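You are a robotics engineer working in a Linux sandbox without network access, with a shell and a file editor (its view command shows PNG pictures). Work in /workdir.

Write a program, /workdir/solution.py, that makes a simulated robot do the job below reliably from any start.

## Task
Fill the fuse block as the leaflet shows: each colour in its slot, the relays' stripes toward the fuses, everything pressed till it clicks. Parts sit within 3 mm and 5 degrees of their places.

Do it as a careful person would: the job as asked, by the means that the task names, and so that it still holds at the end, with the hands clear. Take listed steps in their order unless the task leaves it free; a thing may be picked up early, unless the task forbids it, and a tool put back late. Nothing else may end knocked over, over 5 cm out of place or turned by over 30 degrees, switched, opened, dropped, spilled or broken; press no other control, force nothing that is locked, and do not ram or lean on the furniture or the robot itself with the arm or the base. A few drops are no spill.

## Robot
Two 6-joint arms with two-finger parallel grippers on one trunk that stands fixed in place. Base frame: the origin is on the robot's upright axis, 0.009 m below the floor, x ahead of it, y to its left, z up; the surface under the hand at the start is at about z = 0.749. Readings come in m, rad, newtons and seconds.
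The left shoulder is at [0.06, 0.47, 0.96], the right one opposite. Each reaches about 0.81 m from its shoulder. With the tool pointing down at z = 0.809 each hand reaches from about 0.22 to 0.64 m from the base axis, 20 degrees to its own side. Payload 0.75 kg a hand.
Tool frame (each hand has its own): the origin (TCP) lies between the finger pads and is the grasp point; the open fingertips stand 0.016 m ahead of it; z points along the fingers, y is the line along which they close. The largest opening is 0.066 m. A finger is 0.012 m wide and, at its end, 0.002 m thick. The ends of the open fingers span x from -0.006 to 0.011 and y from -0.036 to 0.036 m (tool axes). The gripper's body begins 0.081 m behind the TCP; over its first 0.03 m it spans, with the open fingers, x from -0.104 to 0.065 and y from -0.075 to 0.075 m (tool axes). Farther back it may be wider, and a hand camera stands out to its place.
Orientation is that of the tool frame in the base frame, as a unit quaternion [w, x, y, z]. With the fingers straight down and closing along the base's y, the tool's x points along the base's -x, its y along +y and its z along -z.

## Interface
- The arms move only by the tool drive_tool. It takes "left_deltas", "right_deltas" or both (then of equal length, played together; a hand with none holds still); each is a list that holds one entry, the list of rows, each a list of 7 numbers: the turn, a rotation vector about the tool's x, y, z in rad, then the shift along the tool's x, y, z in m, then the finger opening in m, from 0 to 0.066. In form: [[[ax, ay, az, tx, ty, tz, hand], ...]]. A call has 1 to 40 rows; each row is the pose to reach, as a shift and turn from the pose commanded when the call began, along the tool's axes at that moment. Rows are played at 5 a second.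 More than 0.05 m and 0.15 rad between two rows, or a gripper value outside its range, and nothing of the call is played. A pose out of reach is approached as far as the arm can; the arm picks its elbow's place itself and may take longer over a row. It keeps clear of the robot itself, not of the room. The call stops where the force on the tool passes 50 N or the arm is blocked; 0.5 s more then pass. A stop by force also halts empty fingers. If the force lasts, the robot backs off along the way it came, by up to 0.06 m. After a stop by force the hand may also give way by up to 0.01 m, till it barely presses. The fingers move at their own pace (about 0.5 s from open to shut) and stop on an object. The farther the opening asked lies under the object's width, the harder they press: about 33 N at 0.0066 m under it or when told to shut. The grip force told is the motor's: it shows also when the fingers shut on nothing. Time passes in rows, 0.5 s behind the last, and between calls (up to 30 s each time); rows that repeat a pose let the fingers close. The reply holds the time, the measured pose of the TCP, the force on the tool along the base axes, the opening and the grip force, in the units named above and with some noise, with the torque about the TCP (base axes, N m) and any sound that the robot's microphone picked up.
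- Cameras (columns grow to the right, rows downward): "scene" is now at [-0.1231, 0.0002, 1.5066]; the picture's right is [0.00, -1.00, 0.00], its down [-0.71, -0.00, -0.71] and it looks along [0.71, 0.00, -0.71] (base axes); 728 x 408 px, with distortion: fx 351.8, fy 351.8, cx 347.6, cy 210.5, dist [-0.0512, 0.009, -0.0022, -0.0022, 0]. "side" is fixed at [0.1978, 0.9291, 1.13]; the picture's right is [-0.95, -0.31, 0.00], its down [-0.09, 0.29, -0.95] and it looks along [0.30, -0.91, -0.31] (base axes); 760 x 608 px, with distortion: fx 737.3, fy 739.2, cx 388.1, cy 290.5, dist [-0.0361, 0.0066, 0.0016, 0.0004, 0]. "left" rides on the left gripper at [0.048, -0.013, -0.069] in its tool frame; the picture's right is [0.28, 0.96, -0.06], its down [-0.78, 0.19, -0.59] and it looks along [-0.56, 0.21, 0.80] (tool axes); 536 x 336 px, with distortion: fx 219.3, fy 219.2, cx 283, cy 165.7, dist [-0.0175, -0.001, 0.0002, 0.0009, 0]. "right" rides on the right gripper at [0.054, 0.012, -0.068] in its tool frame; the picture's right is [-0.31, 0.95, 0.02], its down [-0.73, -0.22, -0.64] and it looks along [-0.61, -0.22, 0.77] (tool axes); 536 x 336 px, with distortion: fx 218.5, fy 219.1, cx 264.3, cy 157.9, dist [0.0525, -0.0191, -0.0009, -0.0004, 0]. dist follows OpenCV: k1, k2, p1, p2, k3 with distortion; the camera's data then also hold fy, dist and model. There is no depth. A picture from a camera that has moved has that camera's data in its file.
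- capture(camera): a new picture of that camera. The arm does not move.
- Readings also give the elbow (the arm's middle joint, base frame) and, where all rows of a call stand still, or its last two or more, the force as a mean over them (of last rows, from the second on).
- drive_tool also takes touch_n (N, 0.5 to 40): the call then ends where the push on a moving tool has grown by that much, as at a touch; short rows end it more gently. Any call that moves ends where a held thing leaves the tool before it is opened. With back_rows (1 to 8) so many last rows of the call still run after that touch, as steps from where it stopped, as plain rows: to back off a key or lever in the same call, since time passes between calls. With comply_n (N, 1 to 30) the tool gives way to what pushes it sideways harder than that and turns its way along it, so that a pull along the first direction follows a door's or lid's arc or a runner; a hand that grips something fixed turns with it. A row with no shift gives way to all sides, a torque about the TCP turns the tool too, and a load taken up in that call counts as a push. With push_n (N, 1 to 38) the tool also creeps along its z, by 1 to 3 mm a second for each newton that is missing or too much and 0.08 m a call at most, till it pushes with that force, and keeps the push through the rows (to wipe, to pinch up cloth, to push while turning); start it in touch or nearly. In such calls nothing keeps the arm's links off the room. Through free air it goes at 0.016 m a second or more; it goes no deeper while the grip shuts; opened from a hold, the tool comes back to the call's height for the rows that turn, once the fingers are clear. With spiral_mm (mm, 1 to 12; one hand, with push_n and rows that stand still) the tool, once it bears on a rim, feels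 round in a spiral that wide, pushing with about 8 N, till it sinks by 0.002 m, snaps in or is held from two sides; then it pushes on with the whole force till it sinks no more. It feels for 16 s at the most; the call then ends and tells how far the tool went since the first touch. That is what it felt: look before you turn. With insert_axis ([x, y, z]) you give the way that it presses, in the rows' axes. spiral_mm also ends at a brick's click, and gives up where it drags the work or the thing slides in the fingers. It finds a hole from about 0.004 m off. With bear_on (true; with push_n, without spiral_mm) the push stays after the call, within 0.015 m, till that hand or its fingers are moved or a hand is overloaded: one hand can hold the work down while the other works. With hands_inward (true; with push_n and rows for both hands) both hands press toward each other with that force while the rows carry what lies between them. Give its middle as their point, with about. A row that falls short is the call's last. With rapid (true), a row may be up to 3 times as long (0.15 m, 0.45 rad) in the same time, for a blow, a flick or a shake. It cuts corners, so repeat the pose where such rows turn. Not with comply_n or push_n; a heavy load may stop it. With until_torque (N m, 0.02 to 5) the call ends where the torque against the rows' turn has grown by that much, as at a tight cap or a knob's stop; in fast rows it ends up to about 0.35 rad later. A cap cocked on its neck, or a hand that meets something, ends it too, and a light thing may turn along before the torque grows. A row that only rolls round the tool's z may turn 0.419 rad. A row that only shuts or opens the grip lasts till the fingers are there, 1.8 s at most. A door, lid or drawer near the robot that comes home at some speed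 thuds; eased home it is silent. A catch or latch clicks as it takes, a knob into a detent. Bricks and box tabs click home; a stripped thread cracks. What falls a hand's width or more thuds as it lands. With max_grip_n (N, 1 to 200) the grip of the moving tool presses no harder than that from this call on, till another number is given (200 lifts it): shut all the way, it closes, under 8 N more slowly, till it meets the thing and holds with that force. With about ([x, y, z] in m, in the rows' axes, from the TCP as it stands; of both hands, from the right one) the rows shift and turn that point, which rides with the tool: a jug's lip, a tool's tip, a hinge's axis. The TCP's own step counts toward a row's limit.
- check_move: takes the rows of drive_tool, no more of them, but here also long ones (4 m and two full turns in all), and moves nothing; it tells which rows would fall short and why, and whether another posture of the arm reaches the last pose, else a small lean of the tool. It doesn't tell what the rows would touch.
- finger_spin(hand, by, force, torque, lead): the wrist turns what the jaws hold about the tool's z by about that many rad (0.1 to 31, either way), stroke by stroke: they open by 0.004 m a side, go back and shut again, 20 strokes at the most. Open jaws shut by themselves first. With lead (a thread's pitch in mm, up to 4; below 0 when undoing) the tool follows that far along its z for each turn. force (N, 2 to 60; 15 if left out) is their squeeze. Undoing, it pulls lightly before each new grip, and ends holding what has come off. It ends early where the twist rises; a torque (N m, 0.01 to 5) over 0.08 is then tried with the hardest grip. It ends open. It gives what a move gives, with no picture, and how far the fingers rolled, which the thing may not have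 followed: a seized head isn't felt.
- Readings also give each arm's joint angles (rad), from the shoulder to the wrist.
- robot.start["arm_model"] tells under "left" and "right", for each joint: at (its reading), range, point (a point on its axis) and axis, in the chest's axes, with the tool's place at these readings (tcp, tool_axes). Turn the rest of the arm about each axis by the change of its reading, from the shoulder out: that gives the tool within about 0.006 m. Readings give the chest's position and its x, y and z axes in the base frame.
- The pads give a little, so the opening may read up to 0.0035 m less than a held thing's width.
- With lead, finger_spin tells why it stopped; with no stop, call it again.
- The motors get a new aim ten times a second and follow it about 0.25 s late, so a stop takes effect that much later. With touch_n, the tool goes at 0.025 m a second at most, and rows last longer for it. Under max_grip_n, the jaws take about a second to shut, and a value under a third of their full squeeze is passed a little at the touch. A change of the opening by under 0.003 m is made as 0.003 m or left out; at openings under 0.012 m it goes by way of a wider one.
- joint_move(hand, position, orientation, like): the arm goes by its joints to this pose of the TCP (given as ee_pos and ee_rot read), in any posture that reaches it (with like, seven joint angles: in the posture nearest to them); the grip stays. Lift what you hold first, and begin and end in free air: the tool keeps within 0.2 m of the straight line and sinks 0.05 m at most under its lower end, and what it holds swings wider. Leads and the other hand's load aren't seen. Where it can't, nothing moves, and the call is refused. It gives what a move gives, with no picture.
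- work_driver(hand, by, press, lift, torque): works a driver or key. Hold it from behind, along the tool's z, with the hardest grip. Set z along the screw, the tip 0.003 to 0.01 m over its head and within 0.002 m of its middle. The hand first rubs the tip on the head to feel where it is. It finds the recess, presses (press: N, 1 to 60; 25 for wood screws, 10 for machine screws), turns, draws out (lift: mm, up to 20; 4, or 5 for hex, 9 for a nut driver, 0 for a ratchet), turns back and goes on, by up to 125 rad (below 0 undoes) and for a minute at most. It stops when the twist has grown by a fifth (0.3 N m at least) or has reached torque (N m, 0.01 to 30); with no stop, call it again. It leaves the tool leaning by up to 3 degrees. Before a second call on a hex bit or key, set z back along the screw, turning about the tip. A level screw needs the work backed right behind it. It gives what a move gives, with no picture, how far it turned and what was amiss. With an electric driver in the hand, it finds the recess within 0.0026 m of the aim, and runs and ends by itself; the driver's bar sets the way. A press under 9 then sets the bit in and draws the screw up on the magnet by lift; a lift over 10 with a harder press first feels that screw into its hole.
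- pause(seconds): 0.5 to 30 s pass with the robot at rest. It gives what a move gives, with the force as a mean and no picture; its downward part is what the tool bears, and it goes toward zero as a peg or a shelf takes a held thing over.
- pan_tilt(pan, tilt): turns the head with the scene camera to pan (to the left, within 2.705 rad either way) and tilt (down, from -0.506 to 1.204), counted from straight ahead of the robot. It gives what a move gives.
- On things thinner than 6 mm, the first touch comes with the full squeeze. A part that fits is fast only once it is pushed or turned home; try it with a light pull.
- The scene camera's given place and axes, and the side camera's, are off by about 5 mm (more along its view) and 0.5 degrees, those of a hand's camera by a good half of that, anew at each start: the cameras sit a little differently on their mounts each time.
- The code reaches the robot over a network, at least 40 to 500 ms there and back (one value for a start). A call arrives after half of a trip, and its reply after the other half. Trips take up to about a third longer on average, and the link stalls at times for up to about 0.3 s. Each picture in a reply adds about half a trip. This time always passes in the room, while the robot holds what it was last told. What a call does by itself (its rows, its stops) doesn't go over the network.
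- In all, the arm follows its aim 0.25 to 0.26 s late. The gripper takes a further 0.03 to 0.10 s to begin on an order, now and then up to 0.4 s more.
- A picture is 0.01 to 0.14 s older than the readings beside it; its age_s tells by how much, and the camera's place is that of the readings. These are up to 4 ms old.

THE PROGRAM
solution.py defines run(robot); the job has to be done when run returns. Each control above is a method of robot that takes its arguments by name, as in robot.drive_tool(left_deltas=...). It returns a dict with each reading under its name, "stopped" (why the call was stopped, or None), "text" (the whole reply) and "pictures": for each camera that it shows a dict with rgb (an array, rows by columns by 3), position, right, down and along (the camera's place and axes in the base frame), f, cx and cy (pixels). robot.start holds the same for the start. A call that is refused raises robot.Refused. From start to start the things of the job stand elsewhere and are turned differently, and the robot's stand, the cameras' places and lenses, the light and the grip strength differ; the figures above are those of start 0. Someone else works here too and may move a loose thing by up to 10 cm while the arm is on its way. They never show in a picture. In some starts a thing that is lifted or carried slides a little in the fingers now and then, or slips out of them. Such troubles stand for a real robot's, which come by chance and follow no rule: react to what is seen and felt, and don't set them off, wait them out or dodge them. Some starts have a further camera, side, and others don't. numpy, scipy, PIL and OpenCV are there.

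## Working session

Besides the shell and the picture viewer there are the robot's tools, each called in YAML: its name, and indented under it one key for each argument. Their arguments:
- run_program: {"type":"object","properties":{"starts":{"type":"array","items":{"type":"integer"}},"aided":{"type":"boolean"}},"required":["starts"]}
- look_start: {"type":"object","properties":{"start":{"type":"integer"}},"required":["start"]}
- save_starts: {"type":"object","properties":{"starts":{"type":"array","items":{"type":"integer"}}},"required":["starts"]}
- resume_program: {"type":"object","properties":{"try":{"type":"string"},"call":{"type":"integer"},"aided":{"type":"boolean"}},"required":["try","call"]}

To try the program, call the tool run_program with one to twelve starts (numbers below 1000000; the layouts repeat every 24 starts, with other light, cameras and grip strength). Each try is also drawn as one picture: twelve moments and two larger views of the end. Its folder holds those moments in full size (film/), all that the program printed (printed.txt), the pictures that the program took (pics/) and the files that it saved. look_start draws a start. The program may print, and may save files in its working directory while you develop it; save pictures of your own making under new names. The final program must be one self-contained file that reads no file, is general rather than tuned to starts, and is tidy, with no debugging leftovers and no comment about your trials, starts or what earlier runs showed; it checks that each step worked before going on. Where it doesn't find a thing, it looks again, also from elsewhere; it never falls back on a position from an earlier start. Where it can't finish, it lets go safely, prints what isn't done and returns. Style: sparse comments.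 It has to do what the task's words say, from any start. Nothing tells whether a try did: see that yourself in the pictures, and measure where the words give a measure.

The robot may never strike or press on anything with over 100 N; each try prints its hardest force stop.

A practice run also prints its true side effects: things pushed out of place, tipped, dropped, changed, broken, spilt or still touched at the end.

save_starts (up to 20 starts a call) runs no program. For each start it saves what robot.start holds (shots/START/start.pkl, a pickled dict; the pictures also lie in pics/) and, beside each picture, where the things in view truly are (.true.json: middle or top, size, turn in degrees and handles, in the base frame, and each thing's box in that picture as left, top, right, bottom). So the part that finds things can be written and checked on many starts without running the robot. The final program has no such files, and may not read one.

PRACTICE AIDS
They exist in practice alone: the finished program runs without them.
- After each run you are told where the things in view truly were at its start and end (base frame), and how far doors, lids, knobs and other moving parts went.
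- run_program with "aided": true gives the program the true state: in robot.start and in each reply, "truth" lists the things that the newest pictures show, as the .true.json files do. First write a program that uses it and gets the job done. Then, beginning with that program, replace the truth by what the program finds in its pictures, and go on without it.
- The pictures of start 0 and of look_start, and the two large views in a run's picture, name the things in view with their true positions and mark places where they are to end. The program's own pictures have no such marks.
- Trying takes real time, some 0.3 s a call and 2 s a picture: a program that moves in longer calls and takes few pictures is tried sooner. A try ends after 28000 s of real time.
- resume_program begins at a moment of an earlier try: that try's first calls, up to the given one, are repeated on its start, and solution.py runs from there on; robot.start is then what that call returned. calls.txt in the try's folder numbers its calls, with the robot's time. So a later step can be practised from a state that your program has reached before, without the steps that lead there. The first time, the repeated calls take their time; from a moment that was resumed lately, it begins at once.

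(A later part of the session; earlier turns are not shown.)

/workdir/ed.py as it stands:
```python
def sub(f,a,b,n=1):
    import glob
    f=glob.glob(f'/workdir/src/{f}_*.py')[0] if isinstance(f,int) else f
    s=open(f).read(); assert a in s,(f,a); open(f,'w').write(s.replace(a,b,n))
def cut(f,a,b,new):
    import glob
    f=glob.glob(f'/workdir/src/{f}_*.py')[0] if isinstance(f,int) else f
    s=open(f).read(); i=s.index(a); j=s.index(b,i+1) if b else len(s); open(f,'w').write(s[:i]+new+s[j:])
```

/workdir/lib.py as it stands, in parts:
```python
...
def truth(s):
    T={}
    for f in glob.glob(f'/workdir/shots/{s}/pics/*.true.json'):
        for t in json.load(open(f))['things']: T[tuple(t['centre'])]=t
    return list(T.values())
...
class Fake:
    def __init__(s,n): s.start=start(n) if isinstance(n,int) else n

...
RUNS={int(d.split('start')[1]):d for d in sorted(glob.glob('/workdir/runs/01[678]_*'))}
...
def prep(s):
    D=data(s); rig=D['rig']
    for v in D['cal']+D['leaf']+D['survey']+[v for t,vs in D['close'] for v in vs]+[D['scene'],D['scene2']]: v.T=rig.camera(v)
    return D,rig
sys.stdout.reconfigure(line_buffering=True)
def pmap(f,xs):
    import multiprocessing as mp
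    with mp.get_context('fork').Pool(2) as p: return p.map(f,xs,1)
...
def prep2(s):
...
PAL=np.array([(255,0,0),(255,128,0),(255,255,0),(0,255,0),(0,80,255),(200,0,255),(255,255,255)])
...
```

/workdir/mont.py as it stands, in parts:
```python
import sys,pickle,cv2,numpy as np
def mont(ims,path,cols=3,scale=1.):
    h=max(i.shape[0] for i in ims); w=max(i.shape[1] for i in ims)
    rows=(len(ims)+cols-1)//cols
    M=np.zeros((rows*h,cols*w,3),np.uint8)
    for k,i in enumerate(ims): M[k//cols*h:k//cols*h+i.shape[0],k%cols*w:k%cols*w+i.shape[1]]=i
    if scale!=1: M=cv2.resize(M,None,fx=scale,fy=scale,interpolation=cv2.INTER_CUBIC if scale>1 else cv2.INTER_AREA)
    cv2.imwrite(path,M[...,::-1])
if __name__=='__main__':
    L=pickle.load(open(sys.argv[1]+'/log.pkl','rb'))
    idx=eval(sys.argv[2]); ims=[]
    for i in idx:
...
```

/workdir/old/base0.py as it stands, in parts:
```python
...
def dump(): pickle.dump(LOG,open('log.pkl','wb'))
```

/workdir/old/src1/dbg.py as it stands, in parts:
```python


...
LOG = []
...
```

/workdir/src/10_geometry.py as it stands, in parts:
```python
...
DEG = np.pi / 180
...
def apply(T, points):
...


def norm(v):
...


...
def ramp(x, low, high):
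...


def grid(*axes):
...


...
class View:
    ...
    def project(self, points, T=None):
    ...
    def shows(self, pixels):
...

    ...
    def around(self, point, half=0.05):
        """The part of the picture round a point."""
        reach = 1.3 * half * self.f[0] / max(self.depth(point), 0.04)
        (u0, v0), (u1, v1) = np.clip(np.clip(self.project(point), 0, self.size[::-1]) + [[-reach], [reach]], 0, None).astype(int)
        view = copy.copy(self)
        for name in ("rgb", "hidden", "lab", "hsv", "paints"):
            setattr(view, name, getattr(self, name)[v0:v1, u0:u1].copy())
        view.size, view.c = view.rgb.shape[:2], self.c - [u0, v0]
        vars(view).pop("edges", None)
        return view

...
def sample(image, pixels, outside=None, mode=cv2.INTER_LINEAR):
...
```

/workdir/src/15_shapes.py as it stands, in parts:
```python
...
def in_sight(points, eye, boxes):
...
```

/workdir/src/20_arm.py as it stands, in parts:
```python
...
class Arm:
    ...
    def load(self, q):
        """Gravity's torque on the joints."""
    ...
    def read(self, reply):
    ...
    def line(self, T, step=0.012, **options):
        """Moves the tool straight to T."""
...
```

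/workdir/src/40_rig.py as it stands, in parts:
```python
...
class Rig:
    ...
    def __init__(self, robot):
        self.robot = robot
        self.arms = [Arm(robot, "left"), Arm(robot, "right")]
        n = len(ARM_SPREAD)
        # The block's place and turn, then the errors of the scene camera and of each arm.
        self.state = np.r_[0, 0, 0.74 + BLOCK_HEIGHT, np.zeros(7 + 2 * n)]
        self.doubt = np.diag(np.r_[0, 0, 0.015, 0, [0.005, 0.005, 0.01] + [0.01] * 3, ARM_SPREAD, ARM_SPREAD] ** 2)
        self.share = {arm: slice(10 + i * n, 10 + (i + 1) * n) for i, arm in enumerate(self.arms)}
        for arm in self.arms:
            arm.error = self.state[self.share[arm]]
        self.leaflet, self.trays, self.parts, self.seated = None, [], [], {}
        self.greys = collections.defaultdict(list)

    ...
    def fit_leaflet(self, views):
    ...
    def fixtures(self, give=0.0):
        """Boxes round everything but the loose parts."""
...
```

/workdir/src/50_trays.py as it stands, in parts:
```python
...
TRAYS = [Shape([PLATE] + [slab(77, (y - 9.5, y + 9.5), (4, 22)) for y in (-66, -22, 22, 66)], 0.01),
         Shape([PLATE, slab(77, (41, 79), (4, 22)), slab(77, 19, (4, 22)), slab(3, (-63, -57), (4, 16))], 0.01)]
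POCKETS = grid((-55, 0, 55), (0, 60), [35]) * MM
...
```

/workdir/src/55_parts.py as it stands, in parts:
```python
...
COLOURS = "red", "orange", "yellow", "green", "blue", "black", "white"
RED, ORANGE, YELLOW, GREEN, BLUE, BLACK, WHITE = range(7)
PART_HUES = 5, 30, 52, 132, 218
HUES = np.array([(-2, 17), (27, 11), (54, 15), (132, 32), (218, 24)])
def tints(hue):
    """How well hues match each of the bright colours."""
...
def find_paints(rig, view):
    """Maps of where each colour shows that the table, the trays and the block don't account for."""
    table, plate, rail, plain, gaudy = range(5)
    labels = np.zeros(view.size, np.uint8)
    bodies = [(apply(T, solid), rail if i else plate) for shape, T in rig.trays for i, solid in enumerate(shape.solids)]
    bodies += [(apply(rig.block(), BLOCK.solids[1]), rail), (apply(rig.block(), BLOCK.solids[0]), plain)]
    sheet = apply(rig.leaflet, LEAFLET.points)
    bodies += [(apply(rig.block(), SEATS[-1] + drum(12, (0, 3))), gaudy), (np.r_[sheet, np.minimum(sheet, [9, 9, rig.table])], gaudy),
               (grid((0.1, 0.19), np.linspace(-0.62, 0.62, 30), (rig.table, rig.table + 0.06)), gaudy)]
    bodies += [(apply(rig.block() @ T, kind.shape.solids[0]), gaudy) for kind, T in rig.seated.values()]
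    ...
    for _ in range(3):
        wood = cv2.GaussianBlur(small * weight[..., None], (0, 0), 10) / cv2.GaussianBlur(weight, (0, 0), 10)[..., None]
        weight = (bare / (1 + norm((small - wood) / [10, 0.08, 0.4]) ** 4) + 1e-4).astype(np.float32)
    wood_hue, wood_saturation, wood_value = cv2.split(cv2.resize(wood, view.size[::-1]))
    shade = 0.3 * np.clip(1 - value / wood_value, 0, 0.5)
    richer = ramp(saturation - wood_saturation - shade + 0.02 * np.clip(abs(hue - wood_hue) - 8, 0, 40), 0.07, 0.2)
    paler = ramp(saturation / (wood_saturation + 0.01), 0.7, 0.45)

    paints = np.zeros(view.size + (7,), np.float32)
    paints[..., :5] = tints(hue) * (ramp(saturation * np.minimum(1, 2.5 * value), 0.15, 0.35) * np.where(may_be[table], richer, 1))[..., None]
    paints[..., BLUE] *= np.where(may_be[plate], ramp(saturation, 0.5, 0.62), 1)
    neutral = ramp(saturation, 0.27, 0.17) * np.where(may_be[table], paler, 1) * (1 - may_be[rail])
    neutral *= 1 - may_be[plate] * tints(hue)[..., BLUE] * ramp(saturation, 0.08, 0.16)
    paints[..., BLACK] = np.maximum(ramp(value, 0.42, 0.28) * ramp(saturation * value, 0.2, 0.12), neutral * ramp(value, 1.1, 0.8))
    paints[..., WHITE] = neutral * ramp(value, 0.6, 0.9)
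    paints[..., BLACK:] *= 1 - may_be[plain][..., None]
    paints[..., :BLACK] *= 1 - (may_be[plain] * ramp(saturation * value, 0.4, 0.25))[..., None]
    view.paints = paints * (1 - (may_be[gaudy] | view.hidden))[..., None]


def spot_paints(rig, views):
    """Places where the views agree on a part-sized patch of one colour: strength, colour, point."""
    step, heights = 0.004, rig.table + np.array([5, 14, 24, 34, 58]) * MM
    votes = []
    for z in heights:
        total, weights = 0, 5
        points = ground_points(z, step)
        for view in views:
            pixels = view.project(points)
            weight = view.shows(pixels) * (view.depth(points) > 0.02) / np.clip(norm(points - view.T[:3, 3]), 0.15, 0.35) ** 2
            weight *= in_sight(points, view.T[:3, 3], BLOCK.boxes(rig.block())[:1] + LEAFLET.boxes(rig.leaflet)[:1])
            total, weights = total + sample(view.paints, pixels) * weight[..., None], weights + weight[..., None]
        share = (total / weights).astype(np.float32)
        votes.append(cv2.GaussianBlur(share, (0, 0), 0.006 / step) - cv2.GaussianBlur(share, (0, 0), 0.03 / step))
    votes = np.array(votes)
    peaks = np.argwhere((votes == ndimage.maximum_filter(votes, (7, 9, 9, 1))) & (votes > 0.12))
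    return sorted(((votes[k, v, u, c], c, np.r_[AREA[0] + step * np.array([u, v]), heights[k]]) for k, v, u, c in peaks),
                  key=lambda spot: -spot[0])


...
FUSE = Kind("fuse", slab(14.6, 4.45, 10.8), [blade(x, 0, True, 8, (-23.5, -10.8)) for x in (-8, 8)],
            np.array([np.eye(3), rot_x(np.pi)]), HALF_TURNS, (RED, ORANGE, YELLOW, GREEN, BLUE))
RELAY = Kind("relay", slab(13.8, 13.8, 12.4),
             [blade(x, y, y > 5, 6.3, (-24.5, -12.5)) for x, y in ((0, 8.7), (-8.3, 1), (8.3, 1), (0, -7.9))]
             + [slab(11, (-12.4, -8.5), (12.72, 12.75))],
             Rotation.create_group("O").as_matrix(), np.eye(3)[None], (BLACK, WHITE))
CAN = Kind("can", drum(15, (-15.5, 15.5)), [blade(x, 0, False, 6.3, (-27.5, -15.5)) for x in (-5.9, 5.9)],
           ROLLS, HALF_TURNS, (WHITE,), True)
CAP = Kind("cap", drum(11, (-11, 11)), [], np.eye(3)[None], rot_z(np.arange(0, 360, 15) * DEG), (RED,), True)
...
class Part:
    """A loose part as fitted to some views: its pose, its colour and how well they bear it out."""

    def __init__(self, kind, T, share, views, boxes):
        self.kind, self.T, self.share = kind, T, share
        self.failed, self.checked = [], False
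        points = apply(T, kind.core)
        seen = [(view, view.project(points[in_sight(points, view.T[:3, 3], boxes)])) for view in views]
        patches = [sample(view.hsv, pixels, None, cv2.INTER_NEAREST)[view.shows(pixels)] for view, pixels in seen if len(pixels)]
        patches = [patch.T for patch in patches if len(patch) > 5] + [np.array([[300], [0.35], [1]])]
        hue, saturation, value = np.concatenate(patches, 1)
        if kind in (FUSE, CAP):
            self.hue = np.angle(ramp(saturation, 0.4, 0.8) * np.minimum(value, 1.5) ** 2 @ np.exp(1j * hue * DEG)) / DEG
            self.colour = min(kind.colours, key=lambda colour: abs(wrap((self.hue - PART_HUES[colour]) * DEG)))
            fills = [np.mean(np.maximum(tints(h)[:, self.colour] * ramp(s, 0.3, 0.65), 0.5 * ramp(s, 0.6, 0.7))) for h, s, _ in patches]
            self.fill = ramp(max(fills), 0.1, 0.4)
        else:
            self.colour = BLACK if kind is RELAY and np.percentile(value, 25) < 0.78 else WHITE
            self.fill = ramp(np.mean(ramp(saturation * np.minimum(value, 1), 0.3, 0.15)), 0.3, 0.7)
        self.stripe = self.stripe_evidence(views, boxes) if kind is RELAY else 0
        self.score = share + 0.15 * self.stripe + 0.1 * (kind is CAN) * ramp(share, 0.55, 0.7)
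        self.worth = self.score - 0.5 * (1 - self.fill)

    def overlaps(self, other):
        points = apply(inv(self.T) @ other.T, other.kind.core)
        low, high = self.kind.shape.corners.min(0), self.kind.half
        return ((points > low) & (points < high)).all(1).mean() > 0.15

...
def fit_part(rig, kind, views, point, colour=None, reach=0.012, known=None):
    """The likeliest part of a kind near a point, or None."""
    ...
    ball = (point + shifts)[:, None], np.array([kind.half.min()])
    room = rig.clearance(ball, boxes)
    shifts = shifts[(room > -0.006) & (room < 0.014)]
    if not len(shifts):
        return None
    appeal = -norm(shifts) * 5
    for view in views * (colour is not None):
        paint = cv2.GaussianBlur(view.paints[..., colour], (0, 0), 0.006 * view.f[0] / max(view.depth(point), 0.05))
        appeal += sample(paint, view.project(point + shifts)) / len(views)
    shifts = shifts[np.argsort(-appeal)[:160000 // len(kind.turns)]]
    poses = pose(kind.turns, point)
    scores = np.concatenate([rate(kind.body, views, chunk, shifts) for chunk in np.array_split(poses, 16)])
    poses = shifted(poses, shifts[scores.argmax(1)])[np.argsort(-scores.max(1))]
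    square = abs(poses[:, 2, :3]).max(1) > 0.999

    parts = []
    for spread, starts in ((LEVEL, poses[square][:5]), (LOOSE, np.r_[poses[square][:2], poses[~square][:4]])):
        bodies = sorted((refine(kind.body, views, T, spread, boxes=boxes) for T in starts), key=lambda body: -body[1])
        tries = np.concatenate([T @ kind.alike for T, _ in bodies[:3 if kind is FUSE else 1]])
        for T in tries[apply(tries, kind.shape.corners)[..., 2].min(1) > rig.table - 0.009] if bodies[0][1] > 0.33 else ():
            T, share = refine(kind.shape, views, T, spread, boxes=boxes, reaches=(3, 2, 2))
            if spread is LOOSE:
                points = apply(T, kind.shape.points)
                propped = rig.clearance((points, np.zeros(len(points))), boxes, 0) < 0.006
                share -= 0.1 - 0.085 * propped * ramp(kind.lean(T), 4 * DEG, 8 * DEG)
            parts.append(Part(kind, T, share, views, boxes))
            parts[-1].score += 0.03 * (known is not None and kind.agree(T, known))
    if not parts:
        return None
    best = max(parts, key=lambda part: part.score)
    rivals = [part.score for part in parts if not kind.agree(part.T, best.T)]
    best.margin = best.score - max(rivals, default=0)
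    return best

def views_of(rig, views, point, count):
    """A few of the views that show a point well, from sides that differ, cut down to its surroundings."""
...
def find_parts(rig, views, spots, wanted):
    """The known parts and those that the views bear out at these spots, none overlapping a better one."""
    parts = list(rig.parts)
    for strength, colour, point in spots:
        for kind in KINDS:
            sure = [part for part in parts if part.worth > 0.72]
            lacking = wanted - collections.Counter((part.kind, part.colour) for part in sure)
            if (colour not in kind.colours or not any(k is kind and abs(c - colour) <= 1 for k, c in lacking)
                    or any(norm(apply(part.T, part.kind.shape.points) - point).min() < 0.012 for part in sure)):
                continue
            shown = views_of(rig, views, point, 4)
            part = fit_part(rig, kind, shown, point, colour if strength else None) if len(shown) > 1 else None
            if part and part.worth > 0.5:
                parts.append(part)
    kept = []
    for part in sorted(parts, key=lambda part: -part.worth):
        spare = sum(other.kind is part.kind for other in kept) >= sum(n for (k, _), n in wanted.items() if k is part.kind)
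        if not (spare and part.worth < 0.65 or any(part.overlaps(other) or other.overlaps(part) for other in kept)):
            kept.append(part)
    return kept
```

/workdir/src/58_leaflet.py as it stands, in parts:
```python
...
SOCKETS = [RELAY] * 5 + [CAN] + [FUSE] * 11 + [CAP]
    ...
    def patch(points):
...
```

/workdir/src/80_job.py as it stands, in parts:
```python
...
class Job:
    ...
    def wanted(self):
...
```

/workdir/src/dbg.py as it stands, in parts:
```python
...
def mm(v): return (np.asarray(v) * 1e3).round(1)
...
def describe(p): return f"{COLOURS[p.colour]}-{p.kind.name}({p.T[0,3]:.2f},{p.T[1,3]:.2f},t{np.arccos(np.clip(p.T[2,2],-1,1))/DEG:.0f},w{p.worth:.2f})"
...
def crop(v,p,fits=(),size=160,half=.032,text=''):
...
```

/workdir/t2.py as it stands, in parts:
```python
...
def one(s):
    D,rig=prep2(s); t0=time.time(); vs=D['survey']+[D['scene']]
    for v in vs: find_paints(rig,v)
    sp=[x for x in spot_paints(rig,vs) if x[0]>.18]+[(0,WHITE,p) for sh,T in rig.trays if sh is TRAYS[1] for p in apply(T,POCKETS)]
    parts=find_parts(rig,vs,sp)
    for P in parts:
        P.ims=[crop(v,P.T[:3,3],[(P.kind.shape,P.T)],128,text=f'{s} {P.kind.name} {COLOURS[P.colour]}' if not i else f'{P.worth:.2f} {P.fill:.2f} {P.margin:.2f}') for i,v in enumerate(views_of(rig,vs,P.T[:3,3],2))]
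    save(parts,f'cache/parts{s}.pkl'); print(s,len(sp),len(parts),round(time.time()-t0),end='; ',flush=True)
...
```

View /workdir/v/a.png

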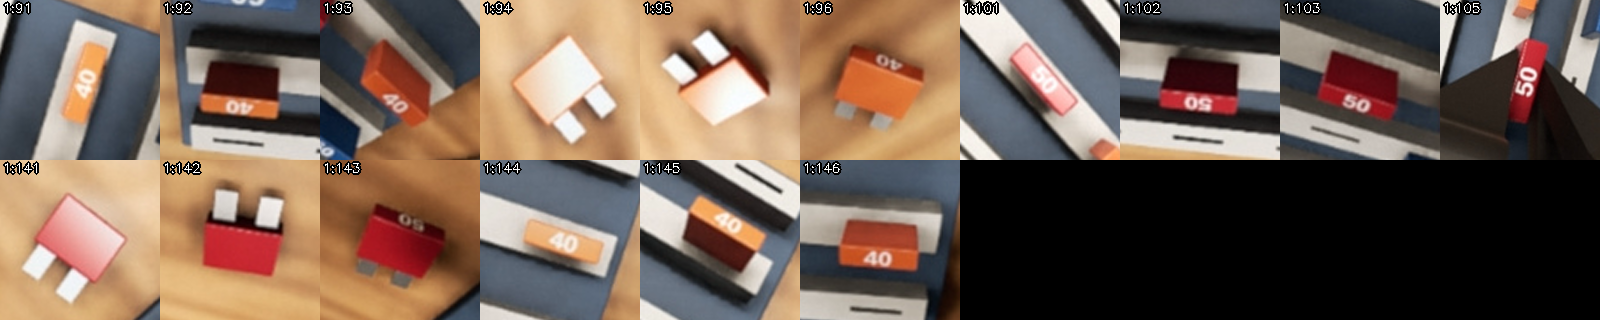

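```bash
cd /workdir && cat > t20.py <<'E'
exec(open('lib.py').read())
def one(s):
    D,rig=prep2(s); vs=D['survey']+[v for t,x in D['close'] for v in x]; out=[]
    for v in vs: v.paints=v.rgb
    for P in load(f'cache/parts{s}.pkl'):
        if P.kind is FUSE and P.worth>.6 and P.colour<=YELLOW:
            px=[]; k=abs(P.T[2,:3]).argmax(); g=grid(*[np.linspace(-.75,.75,7) if i!=k else [np.sign(P.T[2,k])] for i in range(3)])*FUSE.half
            for v in views_of(rig,vs,P.T[:3,3],6):
                p=apply(P.T,g); u=v.project(p); ok=v.shows(u)&in_sight(p,v.T[:3,3],rig.fixtures())
                px.append((v.arm.name,sample(v.rgb,u)[ok],sample(v.hsv,u)[ok],v.grey))
            out.append((s,P.T,P.hue,px))
    return out
if not os.path.exists('cache/hues.pkl'): pickle.dump(sum(pmap(one,sorted(RUNS)),[]),open('cache/hues.pkl','wb'))
A=pickle.load(open('cache/hues.pkl','rb'))
def hue(px):
    rgb=np.concatenate([p[1] for p in px]); h,s,v=np.concatenate([p[2] for p in px]).T
    w=(s*np.minimum(v,1.5))**3*(1.05-ramp(rgb.max(1).astype(float),235,252))
    return np.angle(w@np.exp(1j*h*DEG))/DEG
for s in sorted(RUNS):
    o=[]
    for a in A:
        if a[0]==s:
            hs=[hue(c) for c in itertools.combinations(a[3],min(3,len(a[3])))]
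            o.append((np.median(hs),f"{min(hs):.0f}..{max(hs):.0f}{'s'*int(a[1][2,2]>.9)}{a[3][0][0][0].upper()}"))
    print(s,*[x[1] for x in sorted(o)])
E
python3 t20.py
```

```text
multiprocessing.pool.RemoteTraceback: 
"""
Traceback (most recent call last):
  File "/workdir/t20.py", line 11, in one
    out.append((s,P.T,P.hue,px))
                      ^^^^^
AttributeError: 'Part' object has no attribute 'hue'
"""

The above exception was the direct cause of the following exception:

Traceback (most recent call last):
  File "/workdir/t20.py", line 13, in <module>
    if not os.path.exists('cache/hues.pkl'): pickle.dump(sum(pmap(one,sorted(RUNS)),[]),open('cache/hues.pkl','wb'))
                                                             ~~~~^^^^^^^^^^^^^^^^^^
  File "<string>", line 26, in pmap
AttributeError: 'Part' object has no attribute 'hue'
```

```bash
cd /workdir && sed -i 's/P.hue,px/0,px/' t20.py && python3 t20.py 2>&1 | tail -25
```

```text
0 6..9L 8..9sR 31..35sR 31..37L 50..50L 54..56L 54..57sR
1 -5..-4L -5..-4sL 21..31sL 23..33L 43..55L 47..59sL 50..60L
2 -5..3L -1..2sL 27..38L 48..57sL 49..59R 52..63L
3 3..6R 6..7sR 25..36L 31..37sR 51..57L 52..60sR 58..64L
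4 -143..5sL -143..11sL 6..6L 24..39sL 32..40L 38..48L 55..62L
5 2..3L 3..24sL 24..31sL 26..35L 50..53L 52..59L
6 2..3L 2..4sL 22..25sL 20..28sL 50..53sL 51..54L 49..55L
7 3..4L 5..7sR 22..27R 24..33R 46..55R 53..55L 50..59sR 51..58L
8 -6..-5sL -6..-5L 21..30sL 25..32L 48..52sL 48..49L
9 4..5L 5..7sL 23..35sL 31..33L 45..54sL 49..56sL 54..56L
11 4..5L 5..6sL 25..32L 28..31sL 51..55sL 53..56L 53..56L
12 2..3L 3..50R -142..26sR 25..30L 50..52L 52..53L
13 -4..-3sL -4..-3R 20..24sL 25..33L 48..52sL 49..57L 53..58L
14 10..13L -107..31sL 32..38L 37..41sL 51..60sL 54..62L 61..62L
15 -4..-4sL -4..-3L 4..50R 21..27sL 32..34L 48..53sL 51..61L
16 3..3L 6..9sR 31..40L 31..37sR 53..56sR 57..60L 58..60L
17 10..10L 11..12sR 33..40L 38..47sR 58..68L 62..65sR
18 7..7sL 7..7L 26..30L 27..33sL 53..55sL 53..56L 54..56L
19 -12..-0sR 3..4L 28..31sR 36..44L 49..53sR 55..60L
20 4..6sL 5..6L 25..31sL 30..33L 52..57sL 54..58L 53..57L
21 1..4sL 2..4L 28..34L 29..34sL 28..43L 41..44sL 42..54sR 50..62sL
22 -4..7L -1..15sL 21..29sL 29..33L 38..53L 49..53sL 52..57L
23 -116..13L 1..5sL 22..31L 23..33sL 25..35L 51..56sL 55..58L
34 7..8sL 8..8L 27..32L 28..32sL 54..59sL 58..60L 59..62L
```

```bash
cd /workdir && cat > t21.py <<'E'
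exec(open('lib.py').read())
A=pickle.load(open('cache/hues.pkl','rb')); ims=[np.full((500,520,3),255,np.uint8) for _ in range(3)]
for s,T,_,px in A:
    px=[p for p in px if len(p[1])>10]; M=[]
    for arm,rgb,hsv,grey in px:
        k=np.argsort(-hsv[:,1])[:len(rgb)//2]; M.append((np.median(rgb[k,0]),np.median((hsv[k,0]+180)%360-180),np.median(hsv[k,1]),np.median(hsv[k,2])))
    M=np.array(M); h=np.median(M[:,1]); col=(220,0,0) if h<17 else (0,160,0) if h<44 else (0,0,255)
    for r,hh,ss,v in M:
        for im,x in zip(ims,(r*2,ss*500,v*150)): cv2.circle(im,(int(x),int(420-hh*6)),2 if ss>.5 else 1,col,-1)
for im in ims:
    for h in range(-10,70,10): cv2.line(im,(0,420-6*h),(520,420-6*h),(200,200,200)); cv2.putText(im,str(h),(0,420-6*h),0,.4,(0,0,0))
mont(ims,'v/a.png',3)
E
python3 t21.py
```

```text
(no output)
```

View /workdir/v/a.png

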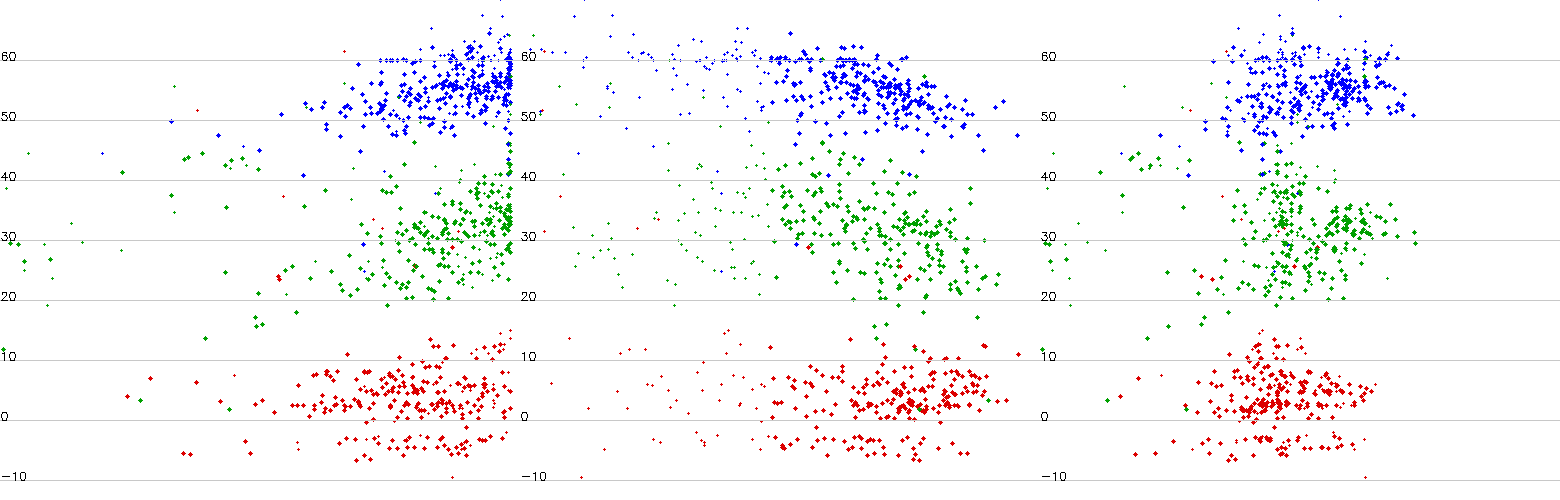

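```bash
cd /workdir && cat t3.py; cat > e2.py <<'E'
from ed import *
sub(55,"RED, ORANGE, YELLOW, GREEN, BLUE, BLACK, WHITE = range(7)\nPART_HUES = 5, 30, 52, 132, 218","RED, ORANGE, YELLOW, GREEN, BLUE, BLACK, WHITE, EDGY = range(8)\nPART_HUES = np.array([4, 30, 55, 132, 218])")
sub(55,"view.size + (7,)","view.size + (8,)")
sub(55,"    view.paints = paints * (1 - (may_be[gaudy] | view.hidden))[..., None]\n",'''    corners = sum(cv2.cornerMinEigenVal(layer, 7) for layer in cv2.split(view.lab))
    corners *= cv2.erode(np.uint8((labels == table) & (view.hidden == 0)), np.ones((15, 15)))
    paints[..., EDGY] = 0.5 * cv2.morphologyEx(ramp(corners, 0.5, 2), cv2.MORPH_CLOSE, np.ones((21, 21)))
    view.paints = np.uint8(255 * paints * (1 - (may_be[gaudy] | view.hidden))[..., None])
    del view.lab, view.hsv
''')
sub(55,"share = (total / weights)","share = (total / weights / 255)")
sub(55,"view.project(point + shifts)) / len(views)","view.project(point + shifts)) / 255 / len(views)")
sub(55,'"""Maps of where each colour shows that','"""Maps of where each colour, or else corners, show that')
sub(10,'''        for name in ("rgb", "hidden", "lab", "hsv", "paints"):
            setattr(view, name, getattr(self, name)[v0:v1, u0:u1].copy())
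        view.size, view.c = view.rgb.shape[:2], self.c - [u0, v0]
        vars(view).pop("edges", None)
''','''        view.rgb, view.hidden, view.paints = (image[v0:v1, u0:u1].copy() for image in (self.rgb, self.hidden, self.paints))
        view.size, view.c = view.rgb.shape[:2], self.c - [u0, v0]
        for name in ("hsv", "lab", "edges"):
            vars(view).pop(name, None)
''')
cut(55,"    def __init__(self, kind, T, share, views, boxes):","        self.stripe = ",'''    def __init__(self, kind, T, share, views, boxes, cast=0.0):
        self.kind, self.T, self.share = kind, T, share
        self.failed, self.checked, self.plainness = [], False, 1
        patches = self.patches(kind.core, views, boxes)
        if kind in (FUSE, CAP):
            top = np.where(abs(T[2, :3]) == abs(T[2, :3]).max(), np.sign(T[2, :3]) * kind.half, kind.core)
            tones = np.array([np.median(np.c_[(h + 80) % 360 - 80, s][s >= np.median(s)], 0) for h, s, _ in self.patches(top, views, boxes)])
            hue, saturation = tones[tones[:, 0].argsort()].T
            weight = ramp(saturation, 0.35, 0.65) + 0.05 * saturation + 1e-6
            weight *= abs(hue - hue[np.searchsorted(weight.cumsum(), weight.sum() / 2)]) < 15
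            self.hue, self.vivid = np.average(hue + np.clip(hue, 0, 50) * (saturation - 0.7) / 2, weights=weight), weight.sum()
            self.name_colour(cast)
            fills = [np.mean(np.maximum(tints(h)[:, self.colour] * ramp(s, 0.3, 0.65), 0.5 * ramp(s, 0.6, 0.7))) for h, s, _ in patches]
            self.fill = max(ramp(max(fills), 0.1, 0.4), ramp(share, 0.6, 0.8) * (kind is FUSE))
        else:
            _, saturation, value = np.concatenate(patches, 1)
            self.colour = BLACK if kind is RELAY and np.percentile(value, 25) < 0.78 else WHITE
            self.value = np.percentile(value, [25, 50, 75])
            self.fill = ramp(np.mean(ramp(saturation * np.minimum(value, 1), 0.3, 0.15)), 0.3, 0.7)
''')
sub(55,"    def overlaps(",'''    def patches(self, points, views, boxes):
        """Hue, saturation and brightness at these points, for each view that shows them."""
        points = apply(self.T, points)
        seen = [(view, view.project(points[in_sight(points, view.T[:3, 3], boxes)])) for view in views]
        patches = [sample(view.hsv, pixels, None, cv2.INTER_NEAREST)[view.shows(pixels)] for view, pixels in seen if len(pixels)]
        return [patch.T for patch in patches if len(patch) > 5] or [np.array([[270], [0.35], [1]])]

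    def name_colour(self, cast):
        misses = abs(self.hue - cast - PART_HUES)
        self.colour = min(self.kind.colours, key=lambda colour: misses[colour])
        self.plainness = min(np.diff(np.sort(misses))[0] / 10, self.vivid)

    def overlaps(''')
sub(55,"Part(kind, T, share, views, boxes))","Part(kind, T, share, views, boxes, rig.cast))")
cut(55,"            lacking = wanted","            shown =",'''            if (colour not in (*kind.colours, EDGY) or sum(part.kind is kind for part in sure) >= wanted[kind]
                    or any(norm(apply(part.T, part.kind.shape.points) - point).min() < 0.014 for part in sure)):
                continue
''')
sub(55,"sum(n for (k, _), n in wanted.items() if k is part.kind)","wanted[part.kind]")
sub(55,"part = fit_part(rig, kind, shown, point, colour if strength else None) if","part = fit_part(rig, kind, shown, point, colour if strength and colour != EDGY else None) if")
E
python3 e2.py; cat > t22.py <<'E'
exec(open('lib.py').read())
ims=[]
for s,i in ((0,9),(14,9),(19,8),(11,3),(5,17),(4,5)):
    D,rig=prep2(s); v=D['survey'][i]; find_paints(rig,v); im=v.rgb.copy(); a=v.paints[...,EDGY,None]/255.; ims.append(np.uint8(im*(1-a)+a*[255,0,255]))
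mont(ims,'v/a.png',3)
E
python3 t22.py
```

```text
exec(open('lib.py').read())
KN={'blade fuse':FUSE,'cube relay':RELAY,'flasher can':CAN}
ims=[];G=[]
for s in sorted(RUNS):
    parts=load(f'cache/parts{s}.pkl'); tr=[t for t in truth(s) if t['name'] in KN]
    C=np.array([apply(P.T,[0,0,-.006]) for P in parts]); off=np.median([C[norm(C-t['centre']).argmin()]-t['centre'] for t in tr],0); bad=[]
    for t in tr:
        i=norm(C-off-t['centre']).argmin(); P=parts[i]; e=norm(C[i]-off-t['centre']); dt=abs(np.arccos(P.T[2,2])/DEG-t['tilt'])
        if e>.005 or dt>12 or P.kind is not KN[t['name']] or i>17: bad.append(f"[{t['name'][-5:]} {t['centre'][:2]} t{t['tilt']}: #{i} {P.kind.name} e{e*1e3:.0f} dt{dt:.0f}]")
        else: G.append(P)
    top=parts[:18]
    print(s,''.join(sorted('ROYGBKW'[P.colour] if P.kind in(FUSE,RELAY) else 'c' if P.kind is CAN else 'p' for P in top)),np.round([P.worth for P in parts[15:21]],2),*bad)
    for P in parts[16:20]: ims+=(P.ims*2)[:2]
for k in KINDS[:3]: print(k.name,np.percentile([P.share for P in G if P.kind is k],(0,5,50)),np.percentile([P.fill for P in G if P.kind is k],(0,5,50)))
print(np.sort([P.stats for P in G if P.kind is RELAY],0).T[:,50:85].round(2))
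mont(ims,'v/a.png',16)
```

View /workdir/v/a.png

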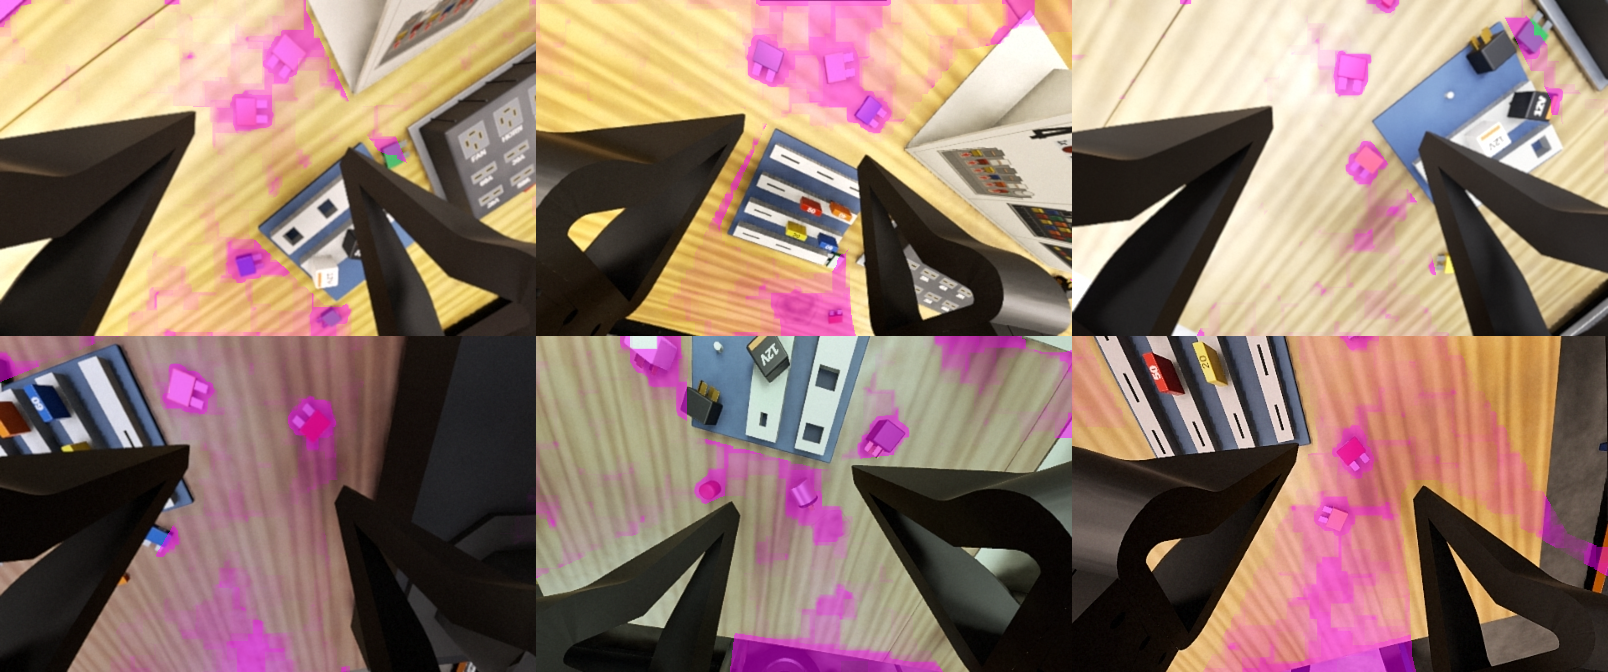

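```bash
cd /workdir && python3 - <<'E'
from ed import *
sub(55,"ramp(corners, 0.5, 2)","ramp(corners, 2.5, 8)")
sub(40,"        self.greys = collections.defaultdict(list)","        self.greys, self.cast = collections.defaultdict(list), 0.0")
sub('lib.py',"    return D,rig\nPAL","""    rig.cast=0.
    f=f'/workdir/cache/leaf{s}.pkl'
    if not os.path.exists(f): rig.fit_leaflet(D['survey']+D['leaf']+[D['scene']]); pickle.dump(rig.leaflet,open(f,'wb'))
    rig.leaflet=pickle.load(open(f,'rb'))
    return D,rig
PAL""")
sub('t2.py',"find_parts(rig,vs,sp)","find_parts(rig,vs,sp,collections.Counter(SOCKETS))")
sub('t2.py',"sp=[x for x in spot_paints(rig,vs) if x[0]>.18]+[(0,WHITE,p) for sh,T in rig.trays if sh is TRAYS[1] for p in apply(T,POCKETS)]","sp=[(0,WHITE,p) for sh,T in rig.trays if sh is TRAYS[1] for p in apply(T,POCKETS)]+[x for x in spot_paints(rig,vs) if x[0]>.15]")
sub('t3.py',"P.stats","P.value")
E
time timeout 575 python3 t2.py | grep -o '[0-9]* [0-9]* [0-9]* [0-9]*;' | tr '\n' ' '
```

```text
1 86 18 38; 0 114 18 44; 2 140 20 55; 3 109 18 53; 5 78 18 45; 4 112 19 65; 6 113 18 61; 8 86 18 44; 7 148 18 99; 9 125 18 33; 11 88 18 26; 13 151 16 35; 12 87 18 38; 14 100 18 36; 15 134 17 51; 17 101 17 40; 16 134 20 65; 18 120 18 31; 19 152 18 54; 20 93 17 32; 21 161 17 40; 22 105 18 42; 23 78 18 29; 34 131 18 32; 
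real	9m18.553s
user	18m15.835s
sys	0m3.724s
```

```bash
cd /workdir && sed -i 's/for P in parts\[16:20\]: /for P in [p for p in parts if p.worth<.66]: /' t3.py && python3 t3.py
```

```text
0 BBBGGKKKOORRWWYYcp [0.75 0.73 0.57] [ fuse [0.709, 0.283] t90: #15 fuse e65 dt1]
1 BBGGKKKOORRWWYYYcp [0.84 0.83 0.81]
2 BBGGKKKOORRWWYYYcp [0.8  0.72 0.71 0.71 0.69]
3 BBGGKKKOORRWWYYYcp [0.81 0.81 0.63] [relay [0.525, 0.319] t0: #17 relay e8 dt0]
4 BBBGGKKKOORRWYYYcp [0.83 0.71 0.67 0.61] [relay [0.497, -0.466] t90: #1 relay e6 dt0] [relay [0.472, -0.321] t0: #18 relay e2 dt0] [relay [0.592, -0.385] t90: #2 relay e5 dt0] [r can [0.436, -0.426] t90: #5 can e5 dt0] [ fuse [0.63, 0.111] t99: #17 fuse e2 dt22]
5 BBGGKKKOORRWWYYYcp [0.83 0.79 0.71]
6 BBGGKKKOORRWWYYYcp [0.72 0.68 0.62]
7 BBBGGKKKOORRWWYYcp [0.8  0.8  0.61] [ fuse [0.54, 0.476] t90: #10 fuse e79 dt0]
8 BBGGKKKOORRWWYYYcp [0.78 0.76 0.66]
9 BBGGKKKOORRWWYYYcp [0.79 0.79 0.75]
11 BBGGKKKOORRWWYYYcp [0.79 0.79 0.79]
12 BBGGKKKOORRWWYYYcp [0.82 0.8  0.72]
13 BGGKKKOORRWWYYYp [0.79] [r can [0.421, -0.167] t90: #2 relay e47 dt0]
14 BBGGKKKOORRWWYYYcp [0.81 0.79 0.77] [relay [0.679, -0.412] t90: #14 relay e6 dt0] [relay [0.541, -0.333] t0: #12 relay e5 dt0] [relay [0.537, -0.278] t0: #2 relay e5 dt0] [relay [0.475, -0.304] t90: #1 relay e6 dt0]
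15 BBGKKKOOORRWWYYcp [0.71 0.5 ] [ fuse [0.333, 0.439] t90: #15 fuse e133 dt0] [ fuse [0.696, 0.419] t90: #3 fuse e79 dt0]
16 BBBBGGKKOORRWYYYcp [0.71 0.66 0.61 0.55 0.54] [relay [0.598, -0.325] t90: #18 relay e3 dt0] [relay [0.448, -0.22] t90: #19 relay e3 dt0] [ fuse [0.574, -0.183] t0: #15 fuse e6 dt0] [ fuse [0.617, -0.176] t0: #13 fuse e6 dt0]
17 BBGGKKKOORRWWYYcp [0.82 0.77] [relay [0.689, -0.32] t90: #15 relay e6 dt0] [ fuse [0.684, 0.38] t90: #13 fuse e190 dt0]
18 BBGGKKOORRWWWYYYcp [0.81 0.81 0.76] [relay [0.479, -0.114] t90: #10 relay e76 dt90] [r can [0.709, -0.184] t90: #11 can e6 dt0]
19 BBGGKKKORRWWYYYYcp [0.77 0.69 0.67] [relay [0.465, -0.274] t90: #1 relay e5 dt0] [relay [0.52, 0.413] t0: #13 relay e55 dt0] [ fuse [0.439, -0.141] t53: #16 fuse e4 dt23]
20 BBGGKKKOORRWWYYYp [0.79 0.75] [r can [0.407, -0.256] t90: #16 relay e73 dt8]
21 BBGGKKKOORRWWYYcp [0.79 0.53] [ fuse [0.508, 0.508] t90: #9 fuse e171 dt90] [ fuse [0.547, 0.433] t98: #2 fuse e102 dt98]
22 BBGGKKKKOORRWYYYcp [0.76 0.72 0.57] [relay [0.554, -0.258] t0: #1 relay e72 dt0] [ fuse [0.553, 0.405] t90: #16 fuse e7 dt22]
23 BBGGKKKOORRWWYYYcp [0.8  0.77 0.64] [ fuse [0.515, 0.436] t90: #17 fuse e16 dt0]
34 BBGGKKKOORRWWYYYcp [0.76 0.76 0.66]
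fuse [0.7076 0.7837 0.8723] [1. 1. 1.]
relay [0.6182 0.7249 0.8045] [0.7578 1.     1.    ]
can [0.6855 0.6985 0.7697] [0.8134 0.9357 1.    ]
[[0.4  0.41 0.41 0.43 0.44 0.46 0.46 0.46 0.48 0.49 0.49 0.55 0.59 1.08 1.1  1.15 1.17 1.17 1.2  1.21 1.22 1.22 1.23 1.24 1.29 1.3  1.34 1.35 1.38 1.38 1.39 1.39 1.4
  1.4  1.41]
 [0.62 0.62 0.63 0.64 0.64 0.65 0.66 0.66 0.66 0.68 0.7  0.95 0.96 1.34 1.34 1.38 1.42 1.43 1.47 1.49 1.49 1.49 1.51 1.52 1.53 1.53 1.58 1.59 1.61 1.62 1.64 1.65 1.68
  1.68 1.7 ]
 [1.03 1.04 1.04 1.08 1.1  1.13 1.17 1.18 1.25 1.27 1.29 1.34 1.34 1.36 1.49 1.49 1.49 1.5  1.53 1.53 1.53 1.53 1.55 1.55 1.64 1.67 1.68 1.68 1.69 1.69 1.7  1.71 1.76
  1.79 1.84]]
```

View /workdir/v/a.png

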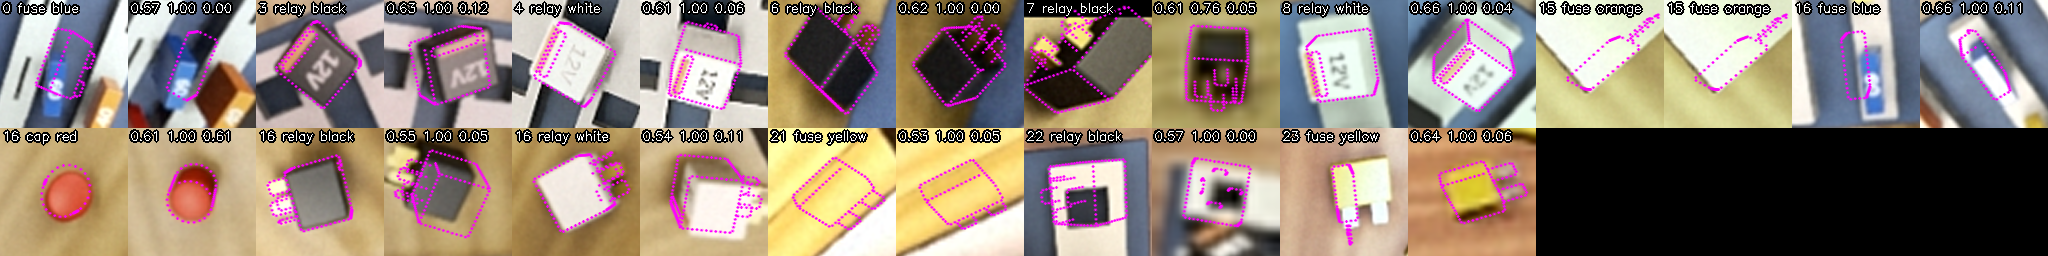

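```bash
cd /workdir && cat > t23.py <<'E'
exec(open('lib.py').read())
KN={'blade fuse':FUSE,'cube relay':RELAY,'flasher can':CAN}
def one(s):
    D,rig=prep2(s); vs=D['survey']+[D['scene']]; ims=[]
    for v in vs: find_paints(rig,v)
    sp=spot_paints(rig,vs); parts=load(f'cache/parts{s}.pkl'); tr=[t for t in truth(s) if t['name'] in KN]
    C=np.array([apply(P.T,[0,0,-.006]) for P in parts]); off=np.median([C[norm(C-t['centre']).argmin()]-t['centre'] for t in tr],0)
    for t in tr:
        p=off+t['centre']
        if norm(C-p).min()>.02:
            sh=views_of(rig,vs,p,4); P=len(sh)>1 and fit_part(rig,KN[t['name']],sh,p)
            print(s,t['name'],p.round(2),[(round(float(a),2),int(c),mm(q-p).tolist()) for a,c,q in sp if norm(q-p)<.05],len(sh),P and describe(P))
            ims+=([crop(v,p,[(P.kind.shape,P.T)] if P else [],100,text=str(s)) for v in sh]+[np.zeros((100,100,3),np.uint8)]*4)[:4]
    print(s,[describe(p) for p in parts if p.colour==BLUE])
    return ims
mont(sum(pmap(one,eval(sys.argv[1])),[]),'v/a.png',16)
E
python3 t23.py 0,7,13,15,17,20,21,4,18,19
```

```text
7 blade fuse [0.54 0.48 0.75] [(0.69, 2, [-4.1, 4.3, 4.9]), (0.26, 7, [7.9, 16.3, -4.1]), (0.21, 6, [7.9, -11.7, -4.1])] 4 yellow-fuse(0.54,0.48,t90,w0.76)
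7 ['blue-fuse(0.47,0.49,t90,w0.83)', 'blue-fuse(0.50,-0.19,t0,w0.82)', 'blue-fuse(0.51,0.33,t90,w0.81)']
0 blade fuse [0.71 0.28 0.75] [(0.28, 7, [-6.5, 8.8, 8.8]), (0.24, 6, [-10.5, 4.8, -0.2]), (0.18, 2, [21.5, -39.2, -0.2])] 4 yellow-fuse(0.71,0.28,t90,w0.88)
0 ['blue-fuse(0.52,0.46,t90,w0.86)', 'blue-fuse(0.54,0.33,t81,w0.73)', 'blue-fuse(0.49,-0.22,t45,w0.57)']
13 flasher can [ 0.42 -0.17  0.75] [(0.7, 6, [8.4, 2.1, 8.7]), (0.5, 5, [-23.6, -41.9, 8.7]), (0.28, 7, [-3.6, 2.1, -10.3]), (0.17, 1, [-15.6, -33.9, -10.3]), (0.15, 2, [-15.6, -1.9, 8.7]), (0.13, 5, [-7.6, 2.1, 8.7])] 4 white-can(0.43,-0.17,t90,w0.89)
13 ['blue-fuse(0.38,0.40,t113,w0.85)']
15 blade fuse [0.34 0.44 0.75] [(0.35, 2, [7.0, -11.5, 0.3]), (0.33, 7, [-5.0, 8.5, 0.3]), (0.32, 6, [11.0, 0.5, 9.3]), (0.14, 6, [3.0, 44.5, 0.3])] 4 yellow-fuse(0.34,0.43,t90,w0.21)
15 blade fuse [0.7  0.42 0.75] [(0.47, 3, [-4.0, -11.5, 9.3]), (0.28, 7, [-4.0, 4.5, 9.3]), (0.2, 6, [-8.0, 4.5, 19.3])] 2 green-fuse(0.70,0.41,t90,w0.69)
15 ['blue-fuse(0.54,0.52,t90,w0.90)', 'blue-fuse(0.46,0.30,t0,w0.84)']
17 blade fuse [0.69 0.38 0.74] [(0.36, 6, [-1.6, -3.4, 10.0]), (0.33, 7, [-1.6, 4.6, 10.0]), (0.25, 2, [-9.6, -11.4, 1.0])] 4 yellow-fuse(0.69,0.38,t90,w0.88)
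17 ['blue-fuse(0.35,0.07,t90,w0.90)', 'blue-fuse(0.53,-0.30,t0,w0.88)']
20 flasher can [ 0.41 -0.26  0.76] [(0.71, 6, [-2.6, -8.2, 8.4]), (0.32, 5, [1.4, 7.8, 8.4]), (0.24, 7, [-10.6, -20.2, -1.6]), (0.19, 7, [-6.6, 15.8, -1.6]), (0.19, 1, [1.4, 7.8, -10.6])] 4 white-can(0.41,-0.26,t90,w0.88)
20 ['blue-fuse(0.36,0.37,t90,w0.91)', 'blue-fuse(0.51,0.22,t0,w0.85)']
21 blade fuse [0.51 0.51 0.74] [(0.32, 7, [0.7, -7.0, 9.5]), (0.26, 6, [8.7, -7.0, 0.5]), (0.21, 2, [-15.3, -3.0, 0.5])] 4 yellow-fuse(0.51,0.52,t90,w0.88)
21 blade fuse [0.55 0.44 0.74] [(0.29, 7, [-6.3, 8.0, 6.5]), (0.23, 6, [-14.3, 0.0, 6.5]), (0.23, 2, [13.7, -8.0, -2.5])] 4 yellow-fuse(0.55,0.44,t99,w0.88)
21 ['blue-fuse(0.67,0.44,t90,w0.87)', 'blue-fuse(0.48,0.29,t0,w0.82)']
4 ['blue-fuse(0.31,0.06,t90,w0.93)', 'blue-fuse(0.51,-0.31,t90,w0.83)', 'blue-fuse(0.52,0.18,t0,w0.71)']
19 cube relay [0.52 0.42 0.76] [] 4 white-relay(0.52,0.42,t1,w0.61)
19 ['blue-fuse(0.46,-0.18,t0,w0.87)', 'blue-fuse(0.44,-0.14,t30,w0.69)']
18 cube relay [ 0.48 -0.11  0.76] [(0.6, 5, [-4.4, -6.2, 11.9]), (0.31, 6, [-0.4, -2.2, 11.9]), (0.18, 1, [-12.4, -6.2, -8.1]), (0.13, 7, [-0.4, 21.8, 1.9]), (0.13, 0, [-12.4, -18.2, 1.9])] 4 black-relay(0.47,-0.12,t90,w0.92)
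18 ['blue-fuse(0.42,0.32,t0,w0.84)', 'blue-fuse(0.65,0.50,t90,w0.81)']
```

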